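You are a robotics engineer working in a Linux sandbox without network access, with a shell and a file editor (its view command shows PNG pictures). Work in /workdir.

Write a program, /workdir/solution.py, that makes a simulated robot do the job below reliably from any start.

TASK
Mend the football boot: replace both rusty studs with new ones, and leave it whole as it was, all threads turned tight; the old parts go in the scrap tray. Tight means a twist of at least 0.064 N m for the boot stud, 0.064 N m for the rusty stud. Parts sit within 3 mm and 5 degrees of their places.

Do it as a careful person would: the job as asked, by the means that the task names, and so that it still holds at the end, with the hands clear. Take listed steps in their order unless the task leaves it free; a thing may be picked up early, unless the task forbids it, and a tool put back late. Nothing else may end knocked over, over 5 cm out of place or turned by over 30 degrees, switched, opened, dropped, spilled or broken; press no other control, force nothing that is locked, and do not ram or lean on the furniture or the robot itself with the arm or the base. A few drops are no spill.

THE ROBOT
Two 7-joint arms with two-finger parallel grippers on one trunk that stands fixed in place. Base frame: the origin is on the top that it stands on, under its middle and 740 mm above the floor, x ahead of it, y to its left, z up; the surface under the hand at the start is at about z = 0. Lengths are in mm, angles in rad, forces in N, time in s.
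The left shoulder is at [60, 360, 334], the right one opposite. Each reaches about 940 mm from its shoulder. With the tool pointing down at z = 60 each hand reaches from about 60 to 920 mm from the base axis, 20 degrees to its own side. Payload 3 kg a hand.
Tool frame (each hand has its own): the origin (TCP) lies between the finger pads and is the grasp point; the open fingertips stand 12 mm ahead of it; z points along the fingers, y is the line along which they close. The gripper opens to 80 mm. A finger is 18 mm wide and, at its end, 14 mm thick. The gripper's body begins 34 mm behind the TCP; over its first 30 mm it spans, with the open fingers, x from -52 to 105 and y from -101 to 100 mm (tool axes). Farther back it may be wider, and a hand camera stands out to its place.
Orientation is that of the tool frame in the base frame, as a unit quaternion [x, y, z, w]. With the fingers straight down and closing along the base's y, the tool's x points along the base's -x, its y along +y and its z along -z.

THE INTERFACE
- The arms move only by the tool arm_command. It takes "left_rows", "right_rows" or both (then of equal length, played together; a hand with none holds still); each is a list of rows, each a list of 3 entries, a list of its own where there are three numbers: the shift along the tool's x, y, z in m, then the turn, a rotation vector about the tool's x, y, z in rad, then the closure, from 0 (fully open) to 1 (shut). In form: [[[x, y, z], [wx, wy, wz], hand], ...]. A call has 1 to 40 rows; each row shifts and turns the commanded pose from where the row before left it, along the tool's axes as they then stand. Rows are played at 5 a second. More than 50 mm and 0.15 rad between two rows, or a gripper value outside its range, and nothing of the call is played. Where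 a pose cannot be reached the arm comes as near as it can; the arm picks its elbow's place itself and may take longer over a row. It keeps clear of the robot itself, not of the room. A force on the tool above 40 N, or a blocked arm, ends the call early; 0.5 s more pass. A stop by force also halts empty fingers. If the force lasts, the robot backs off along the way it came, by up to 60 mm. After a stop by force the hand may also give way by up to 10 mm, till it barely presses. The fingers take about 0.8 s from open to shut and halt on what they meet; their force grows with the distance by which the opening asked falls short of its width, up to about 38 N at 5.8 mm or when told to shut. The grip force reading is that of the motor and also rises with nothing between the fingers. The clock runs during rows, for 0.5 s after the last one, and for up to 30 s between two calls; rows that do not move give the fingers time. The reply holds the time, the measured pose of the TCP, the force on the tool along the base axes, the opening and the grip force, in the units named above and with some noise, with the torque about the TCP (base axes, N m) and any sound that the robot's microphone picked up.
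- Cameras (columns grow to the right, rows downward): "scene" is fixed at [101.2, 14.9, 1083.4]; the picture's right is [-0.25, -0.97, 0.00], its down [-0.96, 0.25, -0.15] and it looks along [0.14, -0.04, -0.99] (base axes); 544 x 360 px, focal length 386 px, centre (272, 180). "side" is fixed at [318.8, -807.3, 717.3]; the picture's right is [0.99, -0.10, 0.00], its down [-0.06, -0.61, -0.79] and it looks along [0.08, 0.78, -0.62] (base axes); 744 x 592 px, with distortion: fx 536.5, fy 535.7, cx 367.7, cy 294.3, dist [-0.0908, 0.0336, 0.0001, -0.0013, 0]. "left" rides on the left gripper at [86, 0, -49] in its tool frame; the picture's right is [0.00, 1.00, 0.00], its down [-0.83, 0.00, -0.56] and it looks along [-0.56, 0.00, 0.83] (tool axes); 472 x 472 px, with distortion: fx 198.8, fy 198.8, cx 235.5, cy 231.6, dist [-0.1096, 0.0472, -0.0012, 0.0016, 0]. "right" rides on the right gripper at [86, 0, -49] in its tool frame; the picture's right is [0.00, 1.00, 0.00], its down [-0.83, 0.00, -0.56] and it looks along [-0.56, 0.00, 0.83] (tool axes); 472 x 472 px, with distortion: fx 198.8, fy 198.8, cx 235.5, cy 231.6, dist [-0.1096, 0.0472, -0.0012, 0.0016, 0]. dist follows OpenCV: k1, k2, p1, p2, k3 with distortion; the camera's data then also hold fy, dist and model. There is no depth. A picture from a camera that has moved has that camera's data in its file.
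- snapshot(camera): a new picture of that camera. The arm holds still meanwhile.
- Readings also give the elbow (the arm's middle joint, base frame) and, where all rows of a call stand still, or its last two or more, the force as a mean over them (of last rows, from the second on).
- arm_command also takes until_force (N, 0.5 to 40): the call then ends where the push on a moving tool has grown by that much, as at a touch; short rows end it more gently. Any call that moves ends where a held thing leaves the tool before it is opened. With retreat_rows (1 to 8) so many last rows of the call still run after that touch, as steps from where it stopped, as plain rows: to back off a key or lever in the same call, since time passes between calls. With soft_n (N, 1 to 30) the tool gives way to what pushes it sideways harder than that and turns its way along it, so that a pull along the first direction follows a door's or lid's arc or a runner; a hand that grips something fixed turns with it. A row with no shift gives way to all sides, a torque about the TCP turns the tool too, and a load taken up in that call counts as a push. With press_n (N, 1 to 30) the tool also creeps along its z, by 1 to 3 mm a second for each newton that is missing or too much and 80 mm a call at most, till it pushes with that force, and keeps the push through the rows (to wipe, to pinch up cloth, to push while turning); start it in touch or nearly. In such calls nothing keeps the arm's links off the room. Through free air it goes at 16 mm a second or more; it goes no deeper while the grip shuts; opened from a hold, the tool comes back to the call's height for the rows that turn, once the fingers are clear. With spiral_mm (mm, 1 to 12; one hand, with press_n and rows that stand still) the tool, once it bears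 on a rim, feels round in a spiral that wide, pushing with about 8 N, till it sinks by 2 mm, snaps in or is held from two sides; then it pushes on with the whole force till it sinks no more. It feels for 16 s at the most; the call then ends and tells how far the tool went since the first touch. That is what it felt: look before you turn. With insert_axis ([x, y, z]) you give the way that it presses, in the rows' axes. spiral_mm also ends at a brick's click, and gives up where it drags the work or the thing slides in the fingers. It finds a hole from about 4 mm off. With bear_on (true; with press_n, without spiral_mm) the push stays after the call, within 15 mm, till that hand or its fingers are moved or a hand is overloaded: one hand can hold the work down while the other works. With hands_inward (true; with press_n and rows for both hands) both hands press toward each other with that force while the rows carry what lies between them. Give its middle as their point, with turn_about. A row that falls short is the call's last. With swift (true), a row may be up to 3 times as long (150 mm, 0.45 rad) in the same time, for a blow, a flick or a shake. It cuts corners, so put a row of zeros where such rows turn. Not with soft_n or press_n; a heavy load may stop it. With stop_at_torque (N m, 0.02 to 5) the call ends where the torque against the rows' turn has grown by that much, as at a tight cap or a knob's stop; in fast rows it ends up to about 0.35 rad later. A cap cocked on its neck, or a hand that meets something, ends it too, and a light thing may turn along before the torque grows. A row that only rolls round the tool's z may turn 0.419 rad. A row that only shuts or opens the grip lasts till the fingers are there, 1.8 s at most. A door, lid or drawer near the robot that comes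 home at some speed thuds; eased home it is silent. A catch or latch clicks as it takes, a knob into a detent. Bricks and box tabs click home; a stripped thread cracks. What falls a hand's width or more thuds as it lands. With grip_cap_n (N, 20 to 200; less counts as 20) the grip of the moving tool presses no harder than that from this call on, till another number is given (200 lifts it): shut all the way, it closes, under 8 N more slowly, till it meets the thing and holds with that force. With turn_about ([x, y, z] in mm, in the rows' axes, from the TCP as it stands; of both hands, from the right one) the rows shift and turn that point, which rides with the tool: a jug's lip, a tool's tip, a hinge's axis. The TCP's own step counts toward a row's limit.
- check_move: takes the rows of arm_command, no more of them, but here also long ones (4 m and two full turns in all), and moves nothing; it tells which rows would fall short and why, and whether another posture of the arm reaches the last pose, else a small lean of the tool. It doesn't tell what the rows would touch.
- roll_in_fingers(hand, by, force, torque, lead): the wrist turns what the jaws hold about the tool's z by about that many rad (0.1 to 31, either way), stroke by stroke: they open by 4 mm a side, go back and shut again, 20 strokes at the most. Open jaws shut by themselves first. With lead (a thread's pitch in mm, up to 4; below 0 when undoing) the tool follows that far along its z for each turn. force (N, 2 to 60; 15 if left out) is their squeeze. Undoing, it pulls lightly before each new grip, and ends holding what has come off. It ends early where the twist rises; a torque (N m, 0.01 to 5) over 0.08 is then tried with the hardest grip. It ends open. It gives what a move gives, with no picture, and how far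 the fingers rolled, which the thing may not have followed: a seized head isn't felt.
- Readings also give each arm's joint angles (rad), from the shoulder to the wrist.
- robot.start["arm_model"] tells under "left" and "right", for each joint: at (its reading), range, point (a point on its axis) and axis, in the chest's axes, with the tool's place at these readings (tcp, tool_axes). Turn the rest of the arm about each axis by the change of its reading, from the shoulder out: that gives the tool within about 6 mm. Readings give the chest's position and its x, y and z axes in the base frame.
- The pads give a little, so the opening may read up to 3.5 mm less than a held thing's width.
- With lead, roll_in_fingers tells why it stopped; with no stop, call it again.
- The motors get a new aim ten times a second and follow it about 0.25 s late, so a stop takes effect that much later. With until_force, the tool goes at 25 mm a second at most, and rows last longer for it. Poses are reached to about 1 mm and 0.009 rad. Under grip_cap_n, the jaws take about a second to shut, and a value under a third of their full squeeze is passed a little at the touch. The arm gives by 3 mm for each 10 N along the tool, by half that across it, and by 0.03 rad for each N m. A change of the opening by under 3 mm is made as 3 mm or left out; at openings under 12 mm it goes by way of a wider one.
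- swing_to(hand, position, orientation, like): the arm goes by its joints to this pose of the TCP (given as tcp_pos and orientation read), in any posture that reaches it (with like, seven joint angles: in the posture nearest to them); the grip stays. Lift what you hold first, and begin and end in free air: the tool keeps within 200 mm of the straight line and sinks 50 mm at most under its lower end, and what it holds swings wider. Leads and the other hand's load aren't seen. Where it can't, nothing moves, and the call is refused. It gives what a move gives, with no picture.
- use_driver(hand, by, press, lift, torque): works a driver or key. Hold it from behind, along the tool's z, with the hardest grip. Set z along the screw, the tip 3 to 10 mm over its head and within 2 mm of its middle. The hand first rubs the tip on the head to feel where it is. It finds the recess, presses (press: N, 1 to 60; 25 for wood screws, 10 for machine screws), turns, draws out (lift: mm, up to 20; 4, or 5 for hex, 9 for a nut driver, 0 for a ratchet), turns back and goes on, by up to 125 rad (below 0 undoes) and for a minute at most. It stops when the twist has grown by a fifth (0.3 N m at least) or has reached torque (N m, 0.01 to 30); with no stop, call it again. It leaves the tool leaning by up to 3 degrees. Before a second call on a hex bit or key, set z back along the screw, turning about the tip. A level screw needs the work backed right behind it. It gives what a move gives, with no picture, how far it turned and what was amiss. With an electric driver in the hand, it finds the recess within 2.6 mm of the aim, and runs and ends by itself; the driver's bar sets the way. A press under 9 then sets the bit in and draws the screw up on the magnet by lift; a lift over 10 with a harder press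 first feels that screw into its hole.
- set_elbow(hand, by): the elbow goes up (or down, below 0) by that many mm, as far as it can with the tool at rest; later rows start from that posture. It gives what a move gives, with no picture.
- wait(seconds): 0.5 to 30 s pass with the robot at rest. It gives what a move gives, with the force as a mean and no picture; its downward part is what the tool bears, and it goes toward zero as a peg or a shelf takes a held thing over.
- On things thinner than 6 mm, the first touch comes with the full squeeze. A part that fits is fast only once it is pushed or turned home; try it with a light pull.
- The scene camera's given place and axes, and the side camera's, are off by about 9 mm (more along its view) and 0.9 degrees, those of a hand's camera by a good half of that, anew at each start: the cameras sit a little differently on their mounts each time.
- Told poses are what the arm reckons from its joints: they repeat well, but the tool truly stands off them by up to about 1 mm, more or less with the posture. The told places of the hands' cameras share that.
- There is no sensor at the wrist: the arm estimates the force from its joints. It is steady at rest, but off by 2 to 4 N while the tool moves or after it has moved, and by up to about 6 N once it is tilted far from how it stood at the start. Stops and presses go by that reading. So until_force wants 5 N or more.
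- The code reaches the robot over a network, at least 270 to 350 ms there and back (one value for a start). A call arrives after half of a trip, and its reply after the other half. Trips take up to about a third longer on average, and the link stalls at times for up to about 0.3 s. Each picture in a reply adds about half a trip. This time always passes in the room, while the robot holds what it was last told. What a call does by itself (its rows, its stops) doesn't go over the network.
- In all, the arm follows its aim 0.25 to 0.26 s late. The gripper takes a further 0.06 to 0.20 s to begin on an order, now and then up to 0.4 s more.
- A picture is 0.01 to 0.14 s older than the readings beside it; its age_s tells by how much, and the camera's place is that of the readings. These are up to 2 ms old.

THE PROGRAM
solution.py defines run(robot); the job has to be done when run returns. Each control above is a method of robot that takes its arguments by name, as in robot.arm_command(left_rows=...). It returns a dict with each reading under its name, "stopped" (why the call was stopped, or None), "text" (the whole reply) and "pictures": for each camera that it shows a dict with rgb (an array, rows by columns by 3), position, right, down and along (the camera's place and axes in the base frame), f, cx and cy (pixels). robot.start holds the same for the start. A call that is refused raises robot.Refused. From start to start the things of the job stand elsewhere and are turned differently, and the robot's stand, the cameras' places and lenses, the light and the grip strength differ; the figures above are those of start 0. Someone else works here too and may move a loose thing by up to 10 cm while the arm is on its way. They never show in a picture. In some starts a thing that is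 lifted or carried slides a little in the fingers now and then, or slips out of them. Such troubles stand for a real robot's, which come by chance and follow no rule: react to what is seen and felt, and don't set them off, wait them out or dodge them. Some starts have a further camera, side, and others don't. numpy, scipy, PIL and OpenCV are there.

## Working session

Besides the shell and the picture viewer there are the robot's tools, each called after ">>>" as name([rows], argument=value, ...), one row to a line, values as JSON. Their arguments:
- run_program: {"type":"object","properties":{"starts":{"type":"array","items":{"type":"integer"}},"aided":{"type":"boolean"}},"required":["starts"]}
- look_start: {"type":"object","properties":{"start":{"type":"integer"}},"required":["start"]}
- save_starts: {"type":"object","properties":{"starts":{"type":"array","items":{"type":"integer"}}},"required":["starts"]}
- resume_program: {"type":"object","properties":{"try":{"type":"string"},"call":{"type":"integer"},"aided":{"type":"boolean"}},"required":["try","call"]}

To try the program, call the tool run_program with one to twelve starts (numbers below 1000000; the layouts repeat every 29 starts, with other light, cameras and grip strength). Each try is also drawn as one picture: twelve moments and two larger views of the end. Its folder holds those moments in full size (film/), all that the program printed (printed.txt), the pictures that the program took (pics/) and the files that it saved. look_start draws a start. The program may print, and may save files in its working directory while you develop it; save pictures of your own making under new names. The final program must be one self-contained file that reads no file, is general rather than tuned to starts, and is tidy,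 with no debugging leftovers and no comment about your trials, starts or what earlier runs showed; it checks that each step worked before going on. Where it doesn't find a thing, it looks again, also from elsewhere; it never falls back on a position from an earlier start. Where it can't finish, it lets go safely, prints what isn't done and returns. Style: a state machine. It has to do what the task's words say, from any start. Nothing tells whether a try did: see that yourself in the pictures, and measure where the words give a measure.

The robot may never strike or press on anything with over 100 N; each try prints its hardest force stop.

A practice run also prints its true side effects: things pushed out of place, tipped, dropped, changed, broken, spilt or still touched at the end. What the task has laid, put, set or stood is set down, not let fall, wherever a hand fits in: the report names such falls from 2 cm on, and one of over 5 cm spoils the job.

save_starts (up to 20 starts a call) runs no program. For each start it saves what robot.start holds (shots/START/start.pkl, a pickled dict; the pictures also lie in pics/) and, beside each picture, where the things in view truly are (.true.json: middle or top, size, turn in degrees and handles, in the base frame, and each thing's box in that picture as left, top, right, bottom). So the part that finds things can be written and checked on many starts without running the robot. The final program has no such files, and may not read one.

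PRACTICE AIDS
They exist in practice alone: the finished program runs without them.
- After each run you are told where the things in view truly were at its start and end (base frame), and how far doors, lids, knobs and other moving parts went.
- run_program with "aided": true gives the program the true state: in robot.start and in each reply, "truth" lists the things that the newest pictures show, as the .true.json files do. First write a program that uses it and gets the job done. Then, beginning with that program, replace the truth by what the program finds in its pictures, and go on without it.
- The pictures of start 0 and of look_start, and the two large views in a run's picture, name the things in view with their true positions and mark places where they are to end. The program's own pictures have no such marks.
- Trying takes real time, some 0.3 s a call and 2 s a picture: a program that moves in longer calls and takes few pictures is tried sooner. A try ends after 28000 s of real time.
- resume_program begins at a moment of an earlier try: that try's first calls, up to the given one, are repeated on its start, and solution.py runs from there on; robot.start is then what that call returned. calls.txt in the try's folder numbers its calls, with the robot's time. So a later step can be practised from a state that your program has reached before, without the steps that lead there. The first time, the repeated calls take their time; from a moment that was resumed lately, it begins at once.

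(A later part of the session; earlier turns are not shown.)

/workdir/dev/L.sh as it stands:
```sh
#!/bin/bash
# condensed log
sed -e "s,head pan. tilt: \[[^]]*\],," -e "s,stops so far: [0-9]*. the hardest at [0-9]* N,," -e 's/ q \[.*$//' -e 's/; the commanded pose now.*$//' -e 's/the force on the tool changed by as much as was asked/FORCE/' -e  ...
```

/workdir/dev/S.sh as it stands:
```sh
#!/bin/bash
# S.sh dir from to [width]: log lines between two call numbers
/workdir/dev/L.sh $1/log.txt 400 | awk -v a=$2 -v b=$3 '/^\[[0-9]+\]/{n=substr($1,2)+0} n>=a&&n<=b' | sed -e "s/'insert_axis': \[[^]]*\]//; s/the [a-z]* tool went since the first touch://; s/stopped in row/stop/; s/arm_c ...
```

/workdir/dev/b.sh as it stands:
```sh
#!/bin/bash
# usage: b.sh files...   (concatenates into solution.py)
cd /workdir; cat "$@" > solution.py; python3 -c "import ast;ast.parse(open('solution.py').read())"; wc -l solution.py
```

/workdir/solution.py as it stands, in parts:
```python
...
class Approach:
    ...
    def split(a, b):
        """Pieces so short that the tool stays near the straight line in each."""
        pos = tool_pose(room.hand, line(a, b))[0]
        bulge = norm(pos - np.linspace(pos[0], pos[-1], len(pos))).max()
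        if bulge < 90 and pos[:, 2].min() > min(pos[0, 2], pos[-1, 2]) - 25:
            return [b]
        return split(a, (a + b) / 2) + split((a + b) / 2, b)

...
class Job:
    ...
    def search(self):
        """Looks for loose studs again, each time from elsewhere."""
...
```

```bash
cd /workdir && grep -n "hardest" runs/047_start101/log.txt | head -3 | cut -c1-400; dev/S.sh runs/047_start111 136 205 200
```

```text
336:[282] t1264 arm_c r 3 {'press_n': 6, 'spiral_mm': 5, 'insert_axis': [-0.9788334751614717, 0.0036920732471145377, 0.2046250143517518]} -> [281.5, -122.8, 158.2] w 15.1 F [1.7, 3.9, -2.7]  the right tool went since the first touch: [-1.6, -0.9, -1.2] stops so far: 1, the hardest at 40 N stopped in row 3 (right hand): the force on the tool passed its limit at 40 N (the readings are from after the
337:[283] t1266 arm_c r 9 {'until_force': 6} -> [282.7, -123.7, 167.7] w 15.1 F [0.9, 3.1, -3.7]  stops so far: 1, the hardest at 40 N
338:[284] t1268 arm_c r 3 {'until_force': 6} -> [281.1, -122.7, 166.3] w 15.1 F [0.2, 2.8, -2.5]  stops so far: 1, the hardest at 40 N
[136] t655 l 10 u12 -> [276.2, -123.3, 183.4] w 17.2 F [-0.4, 2.1, -2.9] 
[137] t660 l 20  -> [276.0, -123.6, 183.0] w 17.2 F [-0.9, 1.8, -2.0] 
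[138] t662 l 8 u15 -> [276.8, -123.2, 207.0] w 17.2 F [-2.5, 1.3, -2.1] 
  seat missing [ 276.2 -123.6  143.2] turned -3.0 boot [246.1 -49.8   0. ] 90.2
## insert call 138 t662
[139] t664 swing r   -> [528.1, -360.2, 638.1] w 30.2 F [0.4, -0.5, 1.6] dq 0.04
[140] t667 swing l   -> [225.8, 57.3, 209.5] w 15.1 F [-2.8, -0.3, 1.0] dq 0.00
[142] t669 l 8 u10 -> [225.4, 58.2, 184.5] w 15.1 F [-2.6, 0.7, 0.2] 
  near l #0/3 c2.9 [226.  58. 161.] y165 t0 o27 n5
[143] t671 l 6 u8 -> [225.9, 57.5, 173.7] w 15.1 F [-0.9, 0.9, -1.0] 
[144] t675 l 21 u6 -> [225.9, 57.3, 163.1] w 15.1 F [-2.2, 1.9, -0.3]  stop 13: FORCE
[145] t676 l 10 u6 -> [225.8, 57.2, 163.1] w 15.1 F [-2.3, 1.4, -0.4]  stop 3: FORCE
[146] t680 l 3 {'press_n': 6, 'spiral_mm': 5, } -> [223.8, 58.8, 162.7] w 14.8 F [-5.4, 3.7, 1.9]   [-2.1, 1.7, -0.5]  stop 3: the force on the tool passed its limit at 42 N (the readings are from aft
[147] t681 l 9 u6 -> [223.8, 58.7, 162.8] w 14.8 F [-4.0, 4.2, 1.4]   stop 3: FORCE
[148] t683 l 8 u6 -> [223.8, 58.7, 162.9] w 14.8 F [-4.2, 4.3, 0.7]   stop 4: FORCE
[149] t684 l 1  -> [223.7, 58.7, 162.9] w 26.7 F [-1.8, 0.0, -0.2]  
[150] t688 l 15 u15 -> [226.0, 56.6, 209.1] w 26.7 F [-2.1, 0.8, -2.9]  
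## choose call 150 t688
## tighten call 150 t688
[151] t691 swing l   -> [386.7, 59.2, 462.2] w 26.7 F [-3.1, 0.4, -3.6] dq 0.03 
[152] t694 swing l   -> [528.1, 359.1, 638.0] w 26.7 F [-1.8, 2.2, -0.2] dq 0.00 
[153] t695 r 1  -> [528.1, -360.3, 638.1] w 26.3 F [0.4, 0.1, 0.5]  
[154] t697 swing r   -> [481.2, -63.1, 418.0] w 26.3 F [0.0, -1.1, 1.3] dq 0.04 
[155] t699 swing r   -> [225.3, 57.5, 209.4] w 26.3 F [-0.4, -2.1, 0.9] dq 0.09 
[157] t701 r 7 u10 -> [226.2, 57.7, 187.0] w 26.3 F [-2.0, -1.6, 0.9]  
  near r #0/3 c2.4 [226.  58. 162.] y0 t0 o26 n5
[158] t705 r 15 u8 -> [225.6, 58.0, 161.9] w 26.3 F [0.3, 0.2, 0.6]  
[159] t767 roll_ r  {'by': 25, 'lead': 0.8, 'torque': 0.17} -> [225.4, 57.9, 158.9] w 27.4 F [-1.3, -0.7, 0.3]   fingers rolled: 19.373 strokes: 7
[160] t768 r 1  -> [225.4, 57.9, 158.9] w 27.4 F [-1.3, -0.6, 0.2]  
[161] t769 r 1 u8 -> [225.4, 57.8, 159.9] w 27.4 F [-0.7, -0.7, -0.8]  
[162] t852 roll_ r  {'by': 25, 'lead': 0.8, 'torque': 0.17} -> [225.2, 57.5, 156.5] w 25.2 F [1.3, -0.5, -1.3]   fingers rolled: 17.82 strokes: 9 stopped: the twist at the wrist rose to the torque ask
[163] t853 r 1  -> [225.2, 57.5, 156.5] w 25.2 F [1.3, -0.5, -1.4]  
[164] t854 r 1 u8 -> [225.1, 57.7, 157.6] w 25.2 F [1.3, -1.1, -1.7]  
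[165] t883 roll_ r  {'by': 25, 'lead': 0.8, 'torque': 0.17} -> [225.2, 57.6, 156.8] w 25.2 F [-2.1, -0.3, 0.1]   fingers rolled: 1.065 strokes: 4 stopped: the twist at the wrist rose to the torque ask
[166] t884 r 1  -> [225.2, 57.6, 156.8] w 25.2 F [-2.0, -0.3, 0.0]  
[167] t886 r 1 u8 -> [225.1, 57.9, 157.8] w 25.2 F [-2.2, -0.6, -0.4]  
[168] t889 r 15 u12 -> [225.5, 58.0, 186.4] w 25.2 F [-1.1, -1.1, -0.2]  
[169] t891 r 3  -> [225.5, 58.1, 186.1] w 25.2 F [0.6, -0.6, 0.5]  
[170] t893 r 7 u15 -> [225.7, 57.6, 210.2] w 25.2 F [0.0, -1.8, -0.5]  
  seat good [225.6  57.8 143.2] turned 38.3 boot [246.  -49.8   0. ] 90.2
## choose call 170 t893
## pick call 170 t893
[171] t898 r 1  -> [225.8, 57.7, 210.0] w 36.3 F [0.1, -1.9, -0.5]  
[172] t900 swing r   -> [268.4, 126.9, 307.3] w 36.3 F [0.3, -1.6, 0.3] dq 0.18 
[173] t902 swing r   -> [375.7, -138.5, 85.2] w 36.3 F [0.4, 0.3, 1.4] dq 0.00 
[175] t906 r 15 u10 -> [369.6, -139.1, 38.9] w 36.3 F [-1.0, -0.7, 0.1]  
  near r #0/6 c4.3 [ 370. -139.   15.] y-30 t-9 o36 n7
[176] snap right
  fit 0.64 [ 372. -137.    8.] ax [0.4 0.9 0. ]  
[177] t911 r 16 u8 -> [371.3, -137.5, 14.6] w 36.3 F [-1.0, -3.1, 0.2]  
[178] t912 r 1  -> [371.3, -137.6, 14.6] w 24.1 F [-1.2, -3.2, 0.5]  
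[179] t917 r 22 u15 -> [375.8, -138.0, 85.4] w 24.1 F [-0.2, -0.2, -1.5]  
## set_down call 179 t917
[180] t921 swing r   -> [320.5, 319.8, 76.6] w 23.9 F [-1.3, 0.1, -0.4] dq 0.01 
[182] t925 r 11 u10 -> [319.7, 320.2, 40.7] w 23.9 F [-1.3, 0.9, 1.9]  
  near r #0/3 c0.5 [320. 320.  17.] y-75 t0 o36 n6
[183] t927 r 6 u8 -> [319.2, 320.1, 29.3] w 23.9 F [-1.7, -0.2, 1.3]  
[184] t931 r 21 u6 -> [319.5, 320.8, 16.9] w 23.9 F [-0.9, -1.0, 2.2]   stop 15: FORCE
[185] t932 r 9 u6 -> [319.3, 320.3, 16.9] w 23.9 F [-1.2, -0.9, 2.3]   stop 5: FORCE
[186] t934 r 1  -> [319.3, 320.4, 16.8] w 36.0 F [-1.1, -0.3, 1.7]  
[187] t938 r 20 u15 -> [319.5, 319.9, 76.8] w 36.0 F [-0.3, -0.2, -0.1]  
## choose call 187 t938
## pick call 187 t938
[188] t941 swing r   -> [612.1, 17.2, 402.2] w 36.0 F [-0.4, -1.5, 1.5] dq 0.03 
[189] t943 swing r   -> [527.3, -361.1, 639.2] w 36.0 F [0.7, 0.4, 1.6] dq 0.01 
[190] t945 l 1  -> [528.0, 359.4, 638.1] w 29.8 F [-1.4, 2.4, -0.7]  
[191] t947 swing l   -> [546.1, 306.8, 321.7] w 29.8 F [-1.5, 0.8, -2.1] dq 0.12 
[192] t949 swing l   -> [363.3, 295.2, 74.0] w 29.8 F [-2.9, 0.3, 0.2] dq 0.02 
[194] t951 l 3 u10 -> [362.3, 295.0, 62.9] w 29.8 F [-3.6, -1.1, -0.3]  
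  near l #0/3 c0.1 [363. 295.  63.] y150 t30 o30 n2
[195] snap left
  fit 0.82 [319. 319.   8.] ax [1.  0.3 0. ]  
[196] t953 l 3 u15 -> [364.0, 294.7, 75.1] w 29.8 F [-3.3, -0.7, -2.5]  
[197] t956 swing l   -> [546.4, 308.0, 322.6] w 29.8 F [-1.4, -0.2, -1.3] dq 0.06 
[198] t958 swing l   -> [528.3, 360.1, 638.1] w 29.8 F [-1.7, 1.5, -0.6] dq 0.01 
[199] t959 r 1  -> [527.6, -360.0, 638.1] w 30.0 F [0.4, -1.6, 1.9]  
[200] t961 swing r   -> [608.5, 23.4, 405.7] w 30.0 F [0.1, -1.2, 1.3] dq 0.03 
[201] t964 swing r   -> [323.4, 319.3, 75.0] w 30.0 F [-1.6, 0.9, -0.6] dq 0.01 
[203] t968 r 12 u10 -> [321.9, 320.7, 39.0] w 30.0 F [-0.3, -1.5, -0.4]  
  near r #0/2 c0.3 [323. 320.  15.] y15 t-12 o30 n6
[204] snap right
  fit 0.63 [315. 318.   8.] ax [-1.  -0.2  0. ]  
[205] t973 r 15 u8 -> [323.1, 320.1, 14.5] w 30.0 F [-0.9, -1.1, 0.3]  
```

```bash
cd /workdir && cat src/d_things.py src/e_body.py
```

```text
# ---------------------------------------------------------------- the things of the job

# A stud's frame: the origin is in the middle of the face that bears on the boot, z points to its tip,
# and x to a corner of its hexagon.
THREAD, HEX, HEAD = 6.0, 8.0, 19.0
MIDDLE = (HEAD - THREAD) / 2
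FLATS, CORNERS, THREAD_RADIUS, CONE_RADII = 16.0, 18.5, 2.5, (7.6, 4.0)

# The boot's frame: the origin is on the bench under its middle, x points to the heel.
SOLE_Z, SEAT_Z, PLATE_Z = 136.0, 143.2, 12.0
SEATS = np.array([(-74, -30), (-74, 30), (-18, -30), (-18, 31), (108, -20), (108, 20)], float)
BLOCK_SIZE, BLOCK_Z = 95.0, 16.0
TRAY_SIZE, TRAY_FLOOR_Z, TRAY_RIM_Z = (124.0, 94.0), 4.0, 28.0
LEAFLET_WIDTH, LEAFLET_DEPTH, LEAFLET_Z = 420.0, 193.0, 265.0


@dataclass
class Place:
    """Where a thing stands on the bench, and how it is turned."""
    pos: np.ndarray
    yaw: float

    @property
    def axes(self):
        return turn(2, self.yaw)

    def point(self, x, y, z=0.0):
        return self.pos + self.axes @ np.array([x, y, z], float)

    def prism(self, xs, ys, zs, radius=0.0):
        return prism(xs, ys, zs, radius, self.pos, self.axes)


@dataclass(eq=False)
class Stud:
    pos: np.ndarray
    rot: np.ndarray
    rusty: bool = False

    @property
    def axis(self):
        return self.rot[:, 2]

    @property
    def middle(self):
        return self.pos + self.axis * MIDDLE

    def points(self):
        return self.pos + np.vstack(STUD_PARTS) @ self.rot.T

    def seen_from(self, pos, rot):
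        return Stud((self.pos - pos) @ rot, rot.T @ self.rot, self.rusty)

    def prism(self):
        return prism((-9.3, 9.3), (-9.3, 9.3), (-THREAD, HEAD), 9.3, self.pos, self.rot)


@dataclass(eq=False)
class Seat:
    """A threaded hole of the sole. Its stud is "good", "rusty", "standing" loose in it, or "missing"."""
    pos: np.ndarray
    stud: str
    turned: float = 0.0
    felt: list = field(default_factory=list)       # where the fingers have found its axis

    def prism(self):
        return post(self.pos, CORNERS / 2, SEAT_Z + {"missing": 0, "standing": THREAD + HEAD}.get(self.stud, HEAD + 1))


def boot_prisms(boot, slack=0.0):
    """Sole, toe cap, instep and heel, which are drawn generously and lose the slack all round;
    then the strap, and the stand's post and plate."""
    parts = [(-138, 25, 42, 104, SOLE_Z + 1), (-120, 35, 50, 104, SOLE_Z + 1), (-125, 25, 45, 86, 105),
             (-80, 25, 40, 70, 87), (-30, 139, 40, 42, SOLE_Z + 1)]
    return [boot.prism((front + slack, back - slack), (slack - half, half - slack), zs, half - slack)
            for front, back, half, *zs in parts] + [
        boot.prism((26, 54), (-48, 48), (0, SOLE_Z + 3)), boot.prism((50, 115), (-25, 25), (0, 60), 20),
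        boot.prism((-56, 136), (-57, 57), (0, PLATE_Z))]


def block_prisms(block):
    half = BLOCK_SIZE / 2
    return [block.prism((-half, half), (-half, half), (0, BLOCK_Z))]


def tray_floor(tray):
    a, b = np.array(TRAY_SIZE) / 2
    return tray.prism((-a, a), (-b, b), (-TRAY_FLOOR_Z, TRAY_FLOOR_Z))


def tray_prisms(tray):
    a, b = np.array(TRAY_SIZE) / 2 + 4
    return [tray.prism(xs, ys, (0, TRAY_RIM_Z)) for s in (-1, 1) for xs, ys in (
        (sorted((s * a, s * (a - 9))), (-b, b)), ((-a, a), sorted((s * b, s * (b - 9)))))]


def leaflet_prisms(leaflet):
    """The leaflet's place is the middle of its lower edge; it leans back along x."""
    half = LEAFLET_WIDTH / 2 + 15
    slope = leaflet.axes @ turn(1, -np.arctan2(LEAFLET_Z, LEAFLET_DEPTH))
    return [prism((-5, np.hypot(LEAFLET_Z, LEAFLET_DEPTH) + 5), (-half, half), (-200, 12), 0, leaflet.pos, slope)]


def wall_prisms(back, front, right, left):
    """The arms stay over the bench, since a wall may stand at any of its edges but the one behind the robot."""
    wide, high = (-2000, 2000), (0, 2000)
    return [prism((front, 2000), wide, high), prism((-2000, min(back, -330)), wide, high),
            prism(wide, (left, 2000), high), prism(wide, (-2000, right), high)]


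# ---------------------------------------------------------------- grasps and views

CAMERA_AT = np.array([86.0, 0.0, -49.0])
TIP_AHEAD, FINGER_HALF, FLOOR_GAP = 12.0, 9.0, 1.3
FULL_OPENING, FITTING_TILT = 80.0, 12.0
YAWS = np.radians(np.arange(0, 360, 15))


def ways_out(rot):
    """Upward directions in which a thing slides out from between the fingers."""
    level = unit(np.cross(rot[:, 1], UP))
    return tuple(np.cos(a) * UP + np.sin(a) * level for a in np.radians((0, 30, -30, 60, -60)))


def low_grasp(point, rot, along):
    """The TCP's place at which the pads take a point at their given x, the fingers reaching just under it."""
    height = TIP_AHEAD * -rot[2, 2] + FINGER_HALF * abs(rot[2, 0]) - (FLATS / 2 - FLOOR_GAP)
    return point - along * rot[:, 0] + (height + along * rot[2, 0]) / rot[2, 2] * rot[:, 2]


def fitting_grasps(stud):
    """The grasp of a lying stud by its hexagon that leaves the thread free and has the camera over its tip."""
    rot = tool_axes(bearing(stud.axis), -FITTING_TILT)
    return [Goal(low_grasp(stud.pos, rot, 0.8 - FINGER_HALF), rot, ways_out=ways_out(rot))]


def fetching_grasps(stud, room):
    """Any grasps by which a loose stud can be taken elsewhere. Across its hexagon is best; where room is
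    short the hand stands off to a side, and a finger sweeps the stud to the middle."""
    def grasp(yaw, tilt, aside, along):
        rot = tool_axes(yaw, tilt)
        endwise = abs(rot[:, 1] @ stud.axis)
        pos = low_grasp(stud.pos + 5.5 * stud.axis, rot, along - np.clip(FINGER_HALF * rot[2, 0], -4.2, 4.2))
        cost = (1.5 * endwise + 3 * endwise * np.sqrt(max(1 - endwise ** 2, 0))
                + abs(tilt) / 40 + abs(aside) / 12 + abs(along) / 4)
        opening = min(28 + 8 * endwise + 1.8 * abs(aside), FULL_OPENING)
        return Goal(pos + aside * rot[:, 1], rot, cost, opening, ways_out(rot))

    def room_to_leave(goals):
        pos, rot, opening, ways = (np.array([getattr(goal, name) for goal in goals])
                                   for name in ("pos", "rot", "opening", "ways_out"))
        return np.max([room.tool_room(pos + 2 * STEP * way, rot, opening) for way in ways.swapaxes(0, 1)], 0)

    random = np.random.default_rng(0)
    low, high = (-np.pi, -48, -27, -2), (np.pi, 60, 27, 2)
    samples, found = random.uniform(low, high, (1500, 4)), []
    samples[::2, 2] = 0
    for count in range(6):
        goals = np.array([grasp(*sample) for sample in samples])
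        gaps = room.goal_room(goals)
        best = np.argsort(-gaps)[:max(200, (gaps > 0).sum())]
        gaps = np.minimum(gaps[best], room_to_leave(goals[best]))
        found += list(goals[best[gaps > 0]])
        if len(found) > 250:
            break
        best = samples[best[np.argsort(-gaps)[:150 // (count + 1)]]]
        spread = np.array([0.1, 4, 4, 0.7]) * 0.8 ** count
        samples = (random.choice(best, 750) + random.normal(0, spread, (750, 4))).clip(low, high)
    return found


def top_grasps(seat, height):
    """Grasps of the stud in a seat from above, with room to turn it."""
    return [Goal(seat + height * UP, tool_axes(yaw), opening=26.0, sweep=1.1) for yaw in YAWS]


def standing_poses(held, seat):
    """Poses that stand a stud, given in the tool frame, on its thread over a seat."""
    goals = []
    for yaw in YAWS:
        rot = Rotation.align_vectors([UP], [held.axis])[0].as_matrix()
        rot = turn(2, yaw) @ rot
        goals.append(Goal(seat + THREAD * UP - rot @ held.pos, rot, opening=27.0, standoff=36.0))
    return goals


def tray_poses(held, tray, taken):
    """Poses that set a stud, held from above, down in the tray, away from those that lie there."""
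    goals = []
    for x, y, yaw, tilt in product((-28, 0, 28), (-12, 0, 12), YAWS[::2], (0, 20, -20)):
        rot, spot = tool_axes(yaw, tilt), tray.point(x, y, TRAY_FLOOR_Z)
        lowest = max(-(held.points() @ rot[2]).min(), TIP_AHEAD + 3)
        crowded = sum(np.clip(50 - norm(spot - other), 0, None) / 8 for other in taken) + (x == 0)
        goals.append(Goal(spot + lowest * UP, rot, abs(tilt) / 20 + abs(y) / 30 + crowded, 26.0))
    return goals


def overlooks(x, y, z):
    """Poses with the hand camera at this place, looking straight down."""
    rots = [(tool_axes(yaw, 34), abs(yaw - np.pi) / 2) for yaw in YAWS[6:19:2]]
    return [Goal(np.array([x, y, z]) - rot @ CAMERA_AT, rot, cost, FULL_OPENING, standoff=0) for rot, cost in rots]


def looks_at(target, prisms, distances):
    """Poses from which the hand camera has a clear view of the target, a little beyond the fingers."""
    goals = []
    slants = (0, 15, 30, 45, -15, -45)
    for (rank, distance), yaw, slant, tilt in product(enumerate(distances), YAWS[::2], slants, (30, 10, -5)):
        sight = turn(2, yaw) @ turn(1, np.radians(slant)) @ UP
        ray = target + np.arange(25, distance, 12)[:, None] * sight
        if all(p.distance(ray).min() > 8 for p in prisms):
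            rot = tool_axes(yaw, tilt - slant)
            cost = 0.7 * rank + abs(slant) / 25 + (30 - tilt) / 50
            goals.append(Goal(target + distance * sight - rot @ CAMERA_AT, rot, cost, standoff=0))
    return goals


# ---------------------------------------------------------------- moving

BRISK, CAREFUL, GENTLE, TOUCHING = 12.0, 4.0, 2.0, 1.0     # mm in a row
EMPTY = 9.0                                                # fingers that shut farther hold no stud


class Body:
    """The two arms: their latest readings, and the ways to move them."""

    def __init__(self, robot):
        self.robot, self.readings = robot, robot.start
        self.opening = {hand: self.width(hand) for hand in HANDS}
        self.way_back = {hand: [] for hand in HANDS}           # the poses of the last approach, from its goal on
        self.rolled = dict.fromkeys(HANDS, 0.0)                # how far the hand has rolled since then

    def order(self, control, **arguments):
        self.readings = getattr(self.robot, control)(**arguments)
        for hand in HANDS:
            if self.opening[hand] == 0 and self.width(hand) < EMPTY:
                self.opening[hand] = 20.0
                raise Trouble(f"the {hand} hand has lost its stud")
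        return self.readings["stopped"]

    def pose(self, hand):
        return (np.array(self.readings[hand + "_tcp_pos"], float),
                Rotation.from_quat(self.readings[hand + "_orientation"]).as_matrix())

    def q(self, hand):
        return np.array(self.readings[hand + "_joint angles"], float)

    def width(self, hand):
        return self.readings[hand + "_width"]

    def rows(self, hand, steps):
        closure = float(np.clip(1 - self.opening[hand] / FULL_OPENING, 0, 1))
        return [[(np.array(shift) / 1000).tolist(), np.array(twist, float).tolist(), closure] for shift, twist in steps]

    def play(self, hand, steps, **options):
        """Plays (shift, turn) steps with the present opening; tells why they were stopped, if they were."""
        for first in range(0, len(steps), 40):
            stopped = self.order("arm_command", **{hand + "_rows": self.rows(hand, steps[first:first + 40])}, **options)
            if stopped:
                return stopped
        return None

    def grip(self, hand, opening, **options):
        self.opening[hand] = opening
        self.play(hand, [STILL], **options)
        return self.width(hand)

    def roll(self, hand, **options):
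        """Turns the stud between the fingers; tells why that stopped, if it did."""
        wrist = self.q(hand)[6]
        stopped = self.order("roll_in_fingers", hand=hand, force=15, **options)
        self.rolled[hand] += MIRROR[hand][1] * (self.q(hand)[6] - wrist)
        self.opening[hand] = max(self.width(hand), 1.0)
        return stopped

    def steps(self, hand, poses, pace):
        """Steps through the poses on straight lines."""
        pos, rot = self.pose(hand)
        steps = []
        for to_pos, to_rot in poses:
            twist = Rotation.from_matrix(rot.T @ to_rot).as_rotvec()
            count = int(max(norm(to_pos - pos), 120 * norm(twist)) / pace) + 1
            for i in range(count):
                axes = rot @ Rotation.from_rotvec(twist * i / count).as_matrix()
                steps.append(((to_pos - pos) @ axes / count, twist / count))
            pos, rot = to_pos, to_rot
        return steps

    def glide(self, hand, poses, pace, **options):
        return self.play(hand, self.steps(hand, poses, pace), **options)

    def reaches(self, hand, poses):
        rows = self.rows(hand, self.steps(hand, poses, 40))
        return "fall short" not in self.robot.check_move(**{hand + "_rows": rows})["text"]

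    def ahead(self, hand, poses):
        """Those poses of a path that the tool has not passed yet; the last one at least."""
        here = self.pose(hand)[0]
        nearest = int(np.argmin([norm(pos - here) for pos, _ in poses]))
        if nearest + 1 < len(poses):
            last, following = poses[nearest][0], poses[nearest + 1][0]
            nearest += int(norm(following - here) < norm(following - last) + 2)
        return poses[nearest:]

    def feel_along(self, hand, poses, pace=CAREFUL, force=10, within=2.5):
        """Goes through the poses unless something is in the way; tells whether it got to the end.
        A stop counts as a touch once it comes again at the same place."""
        end, last_stop = poses[-1][0], None
        for _ in range(6):
            stopped = self.glide(hand, poses, pace, until_force=force)
            here = self.pose(hand)[0]
            if norm(here - end) < (0.8 if stopped else 1.6) or last_stop is not None and norm(here - last_stop) < 2:
                break
            last_stop, poses = here, self.ahead(hand, poses)
        return norm(self.pose(hand)[0] - end) < within

    def move_to(self, hand, pos, pace=GENTLE, force=8):
        return self.feel_along(hand, [(pos, self.pose(hand)[1])], pace, force)

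    def swing(self, room, q, opening):
        """Takes the arm to a posture through free air; tells whether it got there. A refused swing is halved,
        and where the arm takes another posture than the one asked for, the rest of the way is planned anew."""
        hand, vias = room.hand, []
        if np.abs(q - self.q(hand)).max() < 0.02:
            return True
        for _ in range(16):
            vias = vias or route(room, self.q(hand), q, opening)
            if not vias:
                break
            pos, rot = tool_pose(hand, vias[0])
            try:
                if self.order("swing_to", hand=hand, position=pos.tolist(), like=vias[0].tolist(),
                              orientation=Rotation.from_matrix(rot).as_quat().tolist()):
                    break
            except self.robot.Refused:
                if np.abs(vias[0] - self.q(hand)).max() < 0.3:
                    break
                vias.insert(0, (vias[0] + self.q(hand)) / 2)
                continue
            if len(vias) == 1:
                return norm(link_balls(hand, q) - link_balls(hand, self.q(hand)))[OUTER].max() < 80
            vias = vias[1:] if np.abs(vias[0] - self.q(hand)).max() < 0.3 else []
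        return False

    def rise(self, hand):
        """Draws the hand straight up from a seat and takes back its roll; tells whether it came free."""
        if not self.move_to(hand, np.append(self.pose(hand)[0][:2], self.way_back[hand][2][0][2]), GENTLE, 12):
            return False
        count = int(abs(self.rolled[hand]) / 0.15) + 1
        self.play(hand, [((0, 0, 0), (0, 0, -self.rolled[hand] / count))] * count)
        self.rolled[hand] = 0.0
        return True

    def back_out(self, hand):
        """Leaves the way it came, or a little beside that way where the arm is stuck on it."""
        path = self.way_back[hand]
        if self.rolled[hand] and not self.rise(hand):
            raise Trouble(f"the {hand} hand does not come off the seat")
        asides = [0 * UP] + [size * heading(angle) for size in (3, 6) for angle in YAWS[::4]]
        while path and norm(self.pose(hand)[0] - path[-1][0]) > STEP - 3:
            if not asides:
                raise Trouble(f"the {hand} hand is caught on something")
            aside, (here, axes) = asides.pop(0), self.pose(hand)
            rest = [(pos + aside, rot) for pos, rot in self.ahead(hand, path)]
            if not aside.any():
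                self.feel_along(hand, rest, force=15)
            elif self.reaches(hand, [(here + aside, axes)] + rest):
                self.feel_along(hand, [(here + aside, axes)] + rest, force=15)
        self.way_back[hand] = []

    def amend(self, hand, shift):
        """Moves the last steps of the present approach, and gives them."""
        path = self.way_back[hand]
        path[:3] = [(pos + shift, rot) for pos, rot in path[:3]]
        return path[2::-1]

    def plan(self, goals, prisms, hands=HANDS):
        hands = hands if isinstance(hands, dict) else dict.fromkeys(hands, 0.0)
        return ways_to(goals, prisms, hands, {hand: self.q(hand) for hand in HANDS})

    def withdraw(self):
        for hand in HANDS:
            self.back_out(hand)

    def park(self, hand, prisms, q):
        self.swing(Room(hand, prisms, self.q(other_hand(hand))), q, self.width(hand))

    def go_near(self, approaches, short=0):
        """Follows the first of the approaches that works, but for its last few steps."""
        self.withdraw()
        for approach in approaches:
            hand, prisms, opening = approach.room.hand, approach.room.prisms, approach.goal.opening
            self.park(other_hand(hand), prisms, approach.room.other_q)
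            if self.opening[hand] > 0 and abs(self.opening[hand] - opening) > 1:
                self.grip(hand, opening)
            if not self.swing(Room(hand, prisms, self.q(other_hand(hand))), approach.q, opening):
                continue
            if len(approach.path) > 1 and not self.reaches(hand, approach.path[1:]):
                continue
            path = approach.path[:max(len(approach.path) - short, 1)]
            self.way_back[hand] = approach.path[::-1]
            if len(path) == 1 or self.feel_along(hand, path[1:], within=6):
                return hand, approach.goal
            self.back_out(hand)
        raise NoWay("there is no way to get there")
```

```bash
cd /workdir && cat src/f_view.py src/g_find.py src/h_studs.py
```

```text
# ---------------------------------------------------------------- pictures

def blurred(image, sigma):
    return cv2.GaussianBlur(image.astype(np.float32), (0, 0), sigma)


def best_of(score, start, spans, rounds=4, count=600):
    """Climbs to a peak of the score, which takes many rows of parameters at once."""
    random = np.random.default_rng(0)
    best, spans = np.array(start, float), np.array(spans, float)
    for _ in range(rounds):
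        trials = np.vstack([best, best + random.uniform(-1, 1, (count, len(best))) * spans])
        scores = score(trials)
        best, spans = trials[scores.argmax()], spans / 2
    return best, scores.max()


def bench_colour(colour):
    """The commonest strong yellow: the measure against which all colours are taken."""
    yellow = colour[(np.abs(colour[..., 0] - 0.2) < 0.25) & (colour[..., 1] < -0.4) & (colour[..., 2] > 4.1)]
    middle = np.array([0.2, -0.8, 4.9], np.float32)
    for tolerance in (0.6, 0.2):
        alike = yellow[norm(yellow[:, :2] - middle[:2]) < tolerance]
        if len(alike) > 300:
            middle = np.median(alike, 0)
    return middle


# Colours as they differ from the bench's: lowest and highest redness, blueness and lightness.
COLOURS = {"bench": ((-0.2, 0.16), (-0.6, 0.17), (-1.5, 2)),
           "pale": ((-0.4, 0.03), (0.3, 2), (-0.7, 2)),
           "steel": ((-0.5, 0.06), (0.3, 2), (-1.0, 2)),
           "dark": ((-0.6, 0.2), (0.25, 2), (-4, -0.8)),
           "brown": ((0.1, 0.62), (-0.3, 0.4), (-1.5, 0.25)),
           "red": ((0.45, 3), (0.25, 2), (-2, 1)),
           "wood": ((-0.02, 0.22), (0.15, 0.45), (-0.25, 0.6))}


class View:
    """A hand camera's picture, with the pose and the opening of the hand and both arms' joint angles."""

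    def __init__(self, picture, hand, pose, width, q):
        self.picture, self.hand, self.pose, self.width, self.q = picture, hand, pose, width, q
        self.remount(np.zeros(4))
        rgb = picture["rgb"].astype(np.float32)
        logs = np.log(blurred(rgb, 0.7) + 6)
        colour = np.dstack([logs[..., 0] - logs[..., 1], logs[..., 2] - logs[..., 1],
                            blurred(np.log(rgb.mean(2) + 12), 0.6)])
        self.colour = colour - bench_colour(colour)
        self.red, self.blue, self.light = cv2.split(self.colour)

    def likeness(self, colour):
        """For each pixel, from 0 to 1, how well it has one of the COLOURS."""
        low, high = np.array(COLOURS[colour], np.float32).T
        return np.clip(0.5 + np.minimum(self.colour - low, high - self.colour) / [0.12, 0.16, 0.3], 0, 1).min(-1)

    def unhidden(self):
        """1 for the pixels that the hand itself does not cover, else 0."""
        pos, rot = self.pose
        finger = np.vstack([grid((-11, 11), (-2, 15), (14,)), grid((-15, 15), (2, 33), (-40,))]) + [0, self.width / 2, 0]
        mask = np.ones(self.light.shape, np.float32)
        for part in (finger, finger * [1, -1, 1]):
            cv2.fillConvexPoly(mask, cv2.convexHull(self.project(pos + part @ rot.T).astype(np.int32)), 0)
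        mask[int(self.project(pos + rot @ [30, 0, -33])[1]):] = 0
        return mask

    def remount(self, mount):
        """Takes the camera to sit off its told place by a shift along its own axes and a roll."""
        axes = np.column_stack([self.picture[name] for name in ("right", "down", "along")])
        self.pos, self.axes = self.picture["position"] + axes @ mount[:3], axes @ turn(2, mount[3])

    def pixels(self, seen):
        """Columns and rows of points given in the camera's axes; they lie outside the picture if not in view."""
        k1, k2, p1, p2, k3 = self.picture.get("dist", np.zeros(5))
        depth = np.maximum(seen[..., 2], 1e-3)
        x, y = np.clip(seen[..., 0] / depth, -2, 2), np.clip(seen[..., 1] / depth, -2, 2)
        r2 = x * x + y * y
        gain = 1 + r2 * (k1 + r2 * (k2 + r2 * k3))
        x, y = x * gain + 2 * p1 * x * y + p2 * (r2 + 2 * x * x), y * gain + 2 * p2 * x * y + p1 * (r2 + 2 * y * y)
        f = self.picture["f"]
        return np.stack([x * f + self.picture["cx"], y * self.picture.get("fy", f) + self.picture["cy"]], -1)

    def project(self, points):
        return self.pixels((points - self.pos) @ self.axes)

    @staticmethod
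    def sample(image, pixels):
        flat = pixels.reshape(-1, 2).astype(np.float32)
        rows = np.resize(flat, (len(flat) // 1024 + 1, 1024, 2))
        values = cv2.remap(image, rows, None, cv2.INTER_LINEAR, borderMode=cv2.BORDER_CONSTANT, borderValue=0)
        return values.reshape(-1, *image.shape[2:])[:len(flat)].reshape(pixels.shape[:-1] + image.shape[2:])


def pad_edges(width, reach):
    """Pairs of points just on and just off the black finger pads, in the tool frame."""
    near, far, front, back, thick = 8.1, -9.9, 10.8, -4.1, 9.2
    edges = ([(near, y, front, 0.5, 0, 0.8) for y in np.linspace(2.5, 7.5, 7)]
             + [(far, y, back, -0.5, 0, -0.8) for y in np.linspace(2.5, 7, 7)]
             + [(near, thick, z, 0, 1, 0) for z in np.linspace(-2, 8, 7)]
             + [(x, thick - 0.9, back, 0, 1, 0) for x in (-7, -4, -1, 2)])
    edges = np.array(edges, float) + [0, width / 2, 0, 0, 0, 0]
    edges = np.vstack([edges, edges * [1, -1, 1, 1, -1, 1]])
    return np.array([edges[:, :3] - reach * edges[:, 3:], edges[:, :3] + reach * edges[:, 3:]])


def find_mount(views):
    """How a hand's camera really sits, told by where its pictures show the finger pads."""
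    def contrast(mounts, reach):
        total = 0
        for view in views:
            view.remount(np.zeros(4))
            pos, rot = view.pose
            seen = (pos + pad_edges(view.width, reach).reshape(-1, 3) @ rot.T - view.pos) @ view.axes
            seen = (seen - mounts[:, None, :3]) @ turn(2, mounts[:, 3])
            on, off = np.split(view.sample(view.light, view.pixels(seen)), 2, 1)
            total = total + np.sqrt(np.clip(off - on, 0, 1.5) + 0.05).mean(1) - 0.3 * (on.mean(1) + 1)
        return total / len(views)

    shifts = grid(np.arange(-14, 15), np.arange(-14, 15), np.arange(-20, 21, 2), (0,))
    mount = shifts[contrast(shifts, 1.5).argmax()]
    return best_of(lambda mounts: contrast(mounts, 0.6), mount, (1.2, 1.2, 2.5, 0.025), rounds=5)


# ---------------------------------------------------------------- finding the large things

MAP_CORNER, MAP_SIZE, MAP_CELL = np.array([-330.0, -960.0]), (380, 640), 3.0


def map_points(z):
    cells = np.moveaxis(np.indices(MAP_SIZE), 0, -1) * MAP_CELL + MAP_CORNER
    return np.dstack([cells, np.full(MAP_SIZE, float(z))])


def top_map(views, colour, z):
    """How much the pictures show a colour at height z, from -1 to 1; 0 where none of them looks."""
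    total, weight = 0.0, 0.02
    for view in views:
        points = map_points(z)
        pixels = view.project(points)
        trust = view.sample(view.unhidden(), pixels) * np.clip(300 / norm(points - view.pos), 0, 1) ** 3
        total, weight = total + trust * (2 * view.sample(view.likeness(colour), pixels) - 1), weight + trust
    return (total / weight).astype(np.float32)


def locate(views, signs, yaws):
    """The place that agrees best with the signs of a thing, and how well, from -1 to 1.
    A sign is (colour, height, weight, points that have this colour, or lack it if the weight is below 0)."""
    sharp = {(colour, z): None for colour, z, _, _ in signs}
    sharp = {key: top_map(views, *key) for key in sharp}
    soft = {key: blurred(image, 1.5) for key, image in sharp.items()}

    def agreement(places, maps):
        cells, spin = (places[:, :2] - MAP_CORNER) / MAP_CELL @ [1j, 1], np.exp(-1j * places[:, 2])
        total = 0
        for colour, z, weight, points in signs:
            at = (cells[:, None] + spin[:, None] * (points @ [1j, 1] / MAP_CELL)).astype(np.complex64)
            total = total + weight * View.sample(maps[colour, z], at[..., None].view(np.float32)).mean(1)
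        return total / sum(abs(sign[2]) for sign in signs)

    spots = grid(np.arange(-100, 700, 12), np.arange(-700, 700, 12))
    tries = [np.column_stack([spots, np.full(len(spots), yaw)]) for yaw in yaws]
    tries = sorted(((places[scores.argmax()], scores.max()) for places in tries for scores in [agreement(places, soft)]),
                   key=lambda pair: -pair[1])
    best, score = max((best_of(lambda places: agreement(places, sharp), start, (12, 12, 0.15), 5, 300)
                       for start, _ in tries[:3]), key=lambda pair: pair[1])
    return Place(np.array([best[0], best[1], 0.0]), best[2]), score


def rectangle(length, width, step=12.0):
    """Points along the outline of a rectangle."""
    xs, ys = (np.linspace(-side / 2, side / 2, int(side / step) + 2) for side in (length, width))
    return np.vstack([grid(xs, ys[[0, -1]]), grid(xs[[0, -1]], ys[1:-1])])


def sole_outline(grown):
    xs, halves = np.array([(-136, 0), (-130, 17), (-120, 30), (-100, 41), (-80, 46.5), (-50, 48.5), (-20, 45.5), (10, 42),
                           (55, 38.3), (80, 38), (100, 36), (120, 27), (133, 14), (138, 0)]).T
    points = np.vstack([np.column_stack([xs, halves]), np.column_stack([xs, -halves])[-2:0:-1]])
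    along = unit(np.roll(points, -1, 0) - np.roll(points, 1, 0))
    return points + grown * along[:, ::-1] * [-1, 1]


def find_boot(views):
    across = np.arange(-30, 31, 12)
    signs = [("pale", SOLE_Z, 1.0, sole_outline(-4)), ("pale", SOLE_Z, -1.0, sole_outline(4)),
             ("brown", SOLE_Z + 2, 0.7, grid((32, 46), across)), ("pale", SOLE_Z, 0.4, grid((23, 55), across))]
    return locate(views, signs, np.radians(np.arange(0, 360, 7.5)))


def find_tray(views):
    length, width = TRAY_SIZE
    signs = [("red", TRAY_RIM_Z, 1.0, rectangle(length - 8, width - 8)),
             ("red", TRAY_RIM_Z, -0.6, rectangle(length + 14, width + 14))]
    return locate(views, signs, np.radians(np.arange(0, 180, 10)))


def find_block(views):
    signs = [("wood", BLOCK_Z, 1.0, rectangle(BLOCK_SIZE - 10, BLOCK_SIZE - 10)),
             ("bench", BLOCK_Z, 0.6, rectangle(BLOCK_SIZE + 20, BLOCK_SIZE + 20))]
    return locate(views, signs, np.radians(np.arange(0, 90, 15)))


def find_leaflet(views):
    half = LEAFLET_WIDTH / 2
    across = np.linspace(12 - half, half - 12, 16)
    signs = [("bench", 0, 1.0, grid((-9,), across)), ("pale", 0, 1.0, grid((9,), across))]
    for z in (30, 90):
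        back = (z * LEAFLET_DEPTH / LEAFLET_Z,)
        signs += [("pale", z, 0.4, grid(back, (8 - half, half - 8))), ("bench", z, 0.4, grid(back, (-8 - half, half + 8)))]
    return locate(views, signs, np.radians(np.arange(0, 360, 4)))


def find_bench(views):
    """The back, front, right and left edges of the bench, as far as it is seen."""
    bare = np.max([top_map([view], "bench", 0) for view in views], 0) > 0.2
    pieces, _ = ndimage.label(ndimage.binary_opening(bare, iterations=3))
    seen = map_points(0)[pieces == np.bincount(pieces[pieces > 0]).argmax()]
    return seen[:, 0].min(), seen[:, 0].max(), seen[:, 1].min(), seen[:, 1].max()


# ---------------------------------------------------------------- finding studs

def rings(corners, *radii_and_heights):
    angles = (np.arange(corners) + 0.5) * 2 * np.pi / corners
    return np.array([radius * heading(a) + z * UP for radius, z in radii_and_heights for a in angles])


# Points whose hulls are a stud's hexagon, cone and thread, as they look.
STUD_PARTS = [rings(6, (9.2, 0), (9.2, 9)), rings(12, (7.4, 9), (6.3, 14.5), (4, HEAD)),
              rings(8, (THREAD_RADIUS, -THREAD), (THREAD_RADIUS, 0))]


def lying(middle, angle):
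    rot = np.column_stack([heading(angle + np.pi / 2), UP, heading(angle)])
    return Stud(middle - rot[:, 2] * MIDDLE, rot)


def on_tip(middle, angle):
    return Stud(middle + UP * MIDDLE, tool_axes(angle))


def upright(middle, angle):
    return Stud(middle - UP * MIDDLE, turn(2, angle))


def in_sight(view, point, prisms, margin):
    """Whether the line of sight to a point passes all prisms and both arms."""
    sight = view.pos - point
    ray = point + np.arange(14, norm(sight) - 60, 8)[:, None] * unit(sight)
    arms = [norm(ray[:, None] - link_balls(hand, view.q[hand])) - LINK_BALLS[:, 4] for hand in HANDS]
    return (view.sample(view.unhidden(), view.project(point[None]))[0] > 0.9
            and all(gap.min(initial=np.inf) > margin for gap in arms + [p.distance(ray) for p in prisms + ROBOT_FIXED]))


def rust_on(views, seat):
    """How much rust the pictures show over a seat, from 0 to 1."""
    points = seat + rings(6, (3, 6), (3, 12))
    seen = [view.sample(view.unhidden(), view.project(points)) for view in views]
    like = [view.sample(view.likeness("brown"), view.project(points)) for view in views]
    return np.sum(np.multiply(seen, like)) / (np.sum(seen) + 1e-6)


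def rust_in(view, tray):
    """The places of the rusty studs in the tray. A speck of twice a stud's size counts for two."""
    xs, ys = (np.arange(4 - side / 2, side / 2 - 4) for side in TRAY_SIZE)
    points = (tray.pos + grid(xs, ys, (TRAY_FLOOR_Z + 10,)) @ tray.axes.T).reshape(len(xs), len(ys), 3)
    rust = view.sample(view.likeness("brown") * view.unhidden(), view.project(points)) > 0.5
    pieces, count = ndimage.label(ndimage.binary_opening(rust, iterations=3))
    pieces = [points[pieces == number + 1] * [1, 1, 0] for number in range(count)]
    return [piece.mean(0) for piece in pieces for least in (90, 360) if len(piece) > least]


def specks(view, rusty, floor_at):
    """The middles of the specks of rust or of steel in a picture that are as large as a stud."""
    points = map_points(FLATS / 2)
    image = view.sample(view.likeness("brown" if rusty else "steel"), view.project(points))
    pieces, _ = ndimage.label(ndimage.binary_opening(image > 0.5, np.ones((3, 3))))
    for number, box in enumerate(ndimage.find_objects(pieces), 1):
        piece = points[box][pieces[box] == number]
        if max(pieces[box].shape) * MAP_CELL < 55 and 130 < len(piece) * MAP_CELL ** 2 < 1000:
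            middle = piece.mean(0)
            yield middle + (view.pos - middle) * floor_at(middle) / (view.pos - middle)[2]


def stud_spots(views, rusty, prisms, floor_at):
    """Where loose studs seem to be; those on which the pictures agree best come first."""
    def shows(view, point):
        return norm(view.pos - point) < 650 and in_sight(view, point, prisms, 2)

    found = [(view, middle) for view in views for middle in specks(view, rusty, floor_at) if shows(view, middle)]
    found.sort(key=lambda pair: norm(pair[0].pos - pair[1]))
    spots = []
    for _, middle in found:
        if all(norm(middle - spot) > 18 for _, spot in spots):
            agreeing = sum(norm(other - middle) < 18 for _, other in found)
            spots.append((agreeing / (0.5 + sum(shows(view, middle) for view in views)), middle))
    return [spot for _, spot in sorted(spots, key=lambda pair: -pair[0])]


class Patch:
    """A picture's part round a point, as if looked at straight, and how far it stands out from the ground there."""
    SIZE, CELL = 200, 0.25

    def __init__(self, view, middle, colour=None):
        sight = unit(middle - view.pos)
        right = unit(np.cross(view.axes[:, 1], sight))
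        self.eye, self.axes = view.pos, np.column_stack([right, np.cross(sight, right), sight])
        self.focal = norm(middle - view.pos) / self.CELL
        cells = np.moveaxis(np.indices((self.SIZE, self.SIZE))[::-1], 0, -1) - self.SIZE / 2
        pixels = view.project(middle + self.CELL * cells @ self.axes[:, :2].T)
        self.colour, self.seen = view.sample(view.colour, pixels), view.sample(view.unhidden(), pixels) > 0.9
        if colour:
            self.odd = view.sample(view.likeness(colour), pixels)
        else:
            apart = self.colour - (np.median(self.colour[self.seen], 0) if self.seen.any() else 0)
            apart = np.maximum(norm(apart[..., :2]) / 0.24, apart[..., 2] / 0.5)
            self.odd = np.minimum(np.clip(apart - 0.5, 0, 1), 1 - view.sample(view.likeness("bench"), pixels) ** 2)

    def outline(self, stud):
        mask = np.zeros(self.odd.shape, np.uint8)
        for part in STUD_PARTS:
            seen = (stud.pos + part @ stud.rot.T - self.eye) @ self.axes
            pixels = seen[:, :2] / seen[:, 2:] * self.focal + self.SIZE / 2
            cv2.fillConvexPoly(mask, cv2.convexHull((pixels * 8).astype(np.int32)), 1, shift=3)
        return mask

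    def match(self, stud):
        """From 0 to 1: how well the stud's outline parts what stands out from what does not."""
        inside = self.outline(stud)
        rim = cv2.dilate(inside, np.ones((25, 25), np.uint8)) - inside
        return cv2.mean(self.odd, inside * self.seen)[0] - cv2.mean(self.odd, rim * self.seen)[0]

    def fit(self, stance, middle, angles):
        """The stud of this stance that matches best, moved on the level from the given middle, and its match."""
        def placed(x):
            return stance(middle + [x[0], x[1], 0], x[2] / 10)

        def climb(start, tolerance):
            simplex = np.vstack([start, start + 12 * tolerance * np.eye(3)])
            return optimize.minimize(lambda x: -self.match(placed(x)), start, method="Nelder-Mead",
                                     options=dict(initial_simplex=simplex, xatol=tolerance, fatol=1))

        rough = min((climb(np.array([0, 0, 10 * angle]), 0.3) for angle in angles), key=lambda result: result.fun)
        best = climb(rough.x, 0.06)
        stud = placed(best.x)
        stud.rusty = bool(cv2.mean(self.colour, self.outline(stud))[0] > 0.12)
        return stud, -best.fun


def fit_loose(view, middle, floor):
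    """The loose stud near a point, and how well it matches the picture."""
    patch = Patch(view, middle)
    return max(patch.fit(lying, np.array([*middle[:2], floor + FLATS / 2]), YAWS[::3]),
               patch.fit(on_tip, np.array([*middle[:2], floor + HEAD - MIDDLE]), (0, 0.5)), key=lambda fit: fit[1])


def slide_in_fingers(view, held):
    """How far a stud that is held from the side has slid, in the tool frame, and how clearly the picture tells.
    Its flat tip is brighter than the cone below it."""
    pos, rot = view.pose
    ways = np.array([unit(np.cross(held.axis, [0, 1, 0])), [0, 1, 0]])
    angles = np.radians(np.arange(45, 316, 15))
    ring = np.column_stack([np.cos(angles), np.sin(angles)]) @ ways
    slides = grid(np.arange(-12, 12.1, 0.25), np.arange(-2, 2.1, 0.25)) @ ways
    tips = held.pos + HEAD * held.axis + slides[:, None]
    middle, inner, outer = (view.sample(view.light, view.project(pos + (tips + radius * ring) @ rot.T))
                            for radius in (1.5, 3.4, 5.0))
    scores = np.tanh(2.5 * (inner - outer)).mean(1) - 2.5 * np.hstack([middle, inner]).std(1)
    return slides[scores.argmax()], scores.max()
```

```bash
cd /workdir && cp -r src src_bak5 && dev/b.sh src/*.py && python3 - <<'EOF'
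import ast,re
src=open('solution.py').read()
lines=src.split('\n')
print('long lines',[(i+1,len(l)) for i,l in enumerate(lines) if len(l)>120])
for i,l in enumerate(lines):
    if l.startswith('# ------'):
        print(i+1,repr(lines[i-2]),repr(lines[i-1]),l[-30:])
tree=ast.parse(src)
defs=set()
for n in ast.walk(tree):
    if isinstance(n,(ast.FunctionDef,ast.ClassDef)): defs.add(n.name)
for n in tree.body:
    if isinstance(n,ast.Assign):
        for t in n.targets:
            for m in ast.walk(t):
                if isinstance(m,ast.Name): defs.add(m.id)
    if isinstance(n,(ast.Import,ast.ImportFrom)):
        for a in n.names: defs.add(a.asname or a.name)
for d in sorted(defs):
    c=len(re.findall(r'\b'+d+r'\b',src))
    if c<2: print('unused',d)
# unused locals/args
for f in ast.walk(tree):
    if isinstance(f,ast.FunctionDef):
        st={n.id for n in ast.walk(f) if isinstance(n,ast.Name) and isinstance(n.ctx,ast.Store)}
        ld={n.id for n in ast.walk(f) if isinstance(n,ast.Name) and isinstance(n.ctx,ast.Load)}
        args={a.arg for a in f.args.args}
        un=(st|args)-ld-{'_','self'}
        if un: print(f.name,un)
attrs_st={n.attr for n in ast.walk(tree) if isinstance(n,ast.Attribute) and isinstance(n.ctx,ast.Store)}
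attrs_ld={n.attr for n in ast.walk(tree) if isinstance(n,ast.Attribute) and isinstance(n.ctx,ast.Load)}
print('attrs',attrs_st-attrs_ld)
print([l for l in lines if re.search(r'\b(open|pickle|truth|imwrite|print)\(',l)])
print('trailing',[i+1 for i,l in enumerate(lines) if l!=l.rstrip()])
print('triple blank',[i+1 for i in range(len(lines)-3) if not lines[i] and not lines[i+1] and not lines[i+2]])
EOF
```

```text
1732 solution.py
long lines [(360, 121), (934, 121), (1036, 121), (1050, 122), (1083, 123), (1469, 122), (1596, 122), (1603, 121)]
28 '' '' --------------------- geometry
67 '' '' --------------------- the arms
186 '' '' -------------------- obstacles
296 '' '' --------------------- planning
470 '    vias = [q_to] if advance(q_from, q_to) is q_to else shortened(detour() or [])' '    return [q for a, b in zip([q_from] + vias, vias) for q in split(a, b)] or None' -------- the things of the job
580 '' '' ------------- grasps and views
687 '' '' ----------------------- moving
875 '            self.back_out(hand)' '        raise NoWay("there is no way to get there")' --------------------- pictures
998 '' '' ----- finding the large things
1095 '' '' ---------------- finding studs
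1246 '' '' ---------------------- the job
unused CONE_RADII
unused HEX
unused csgraph
unused run
attrs {'red', 'blue'}
['            print(f"{state.__name__}: {trouble}")', '        print(f"leave: {trouble}")', '        print("Not done:", what)']
trailing []
triple blank []
```

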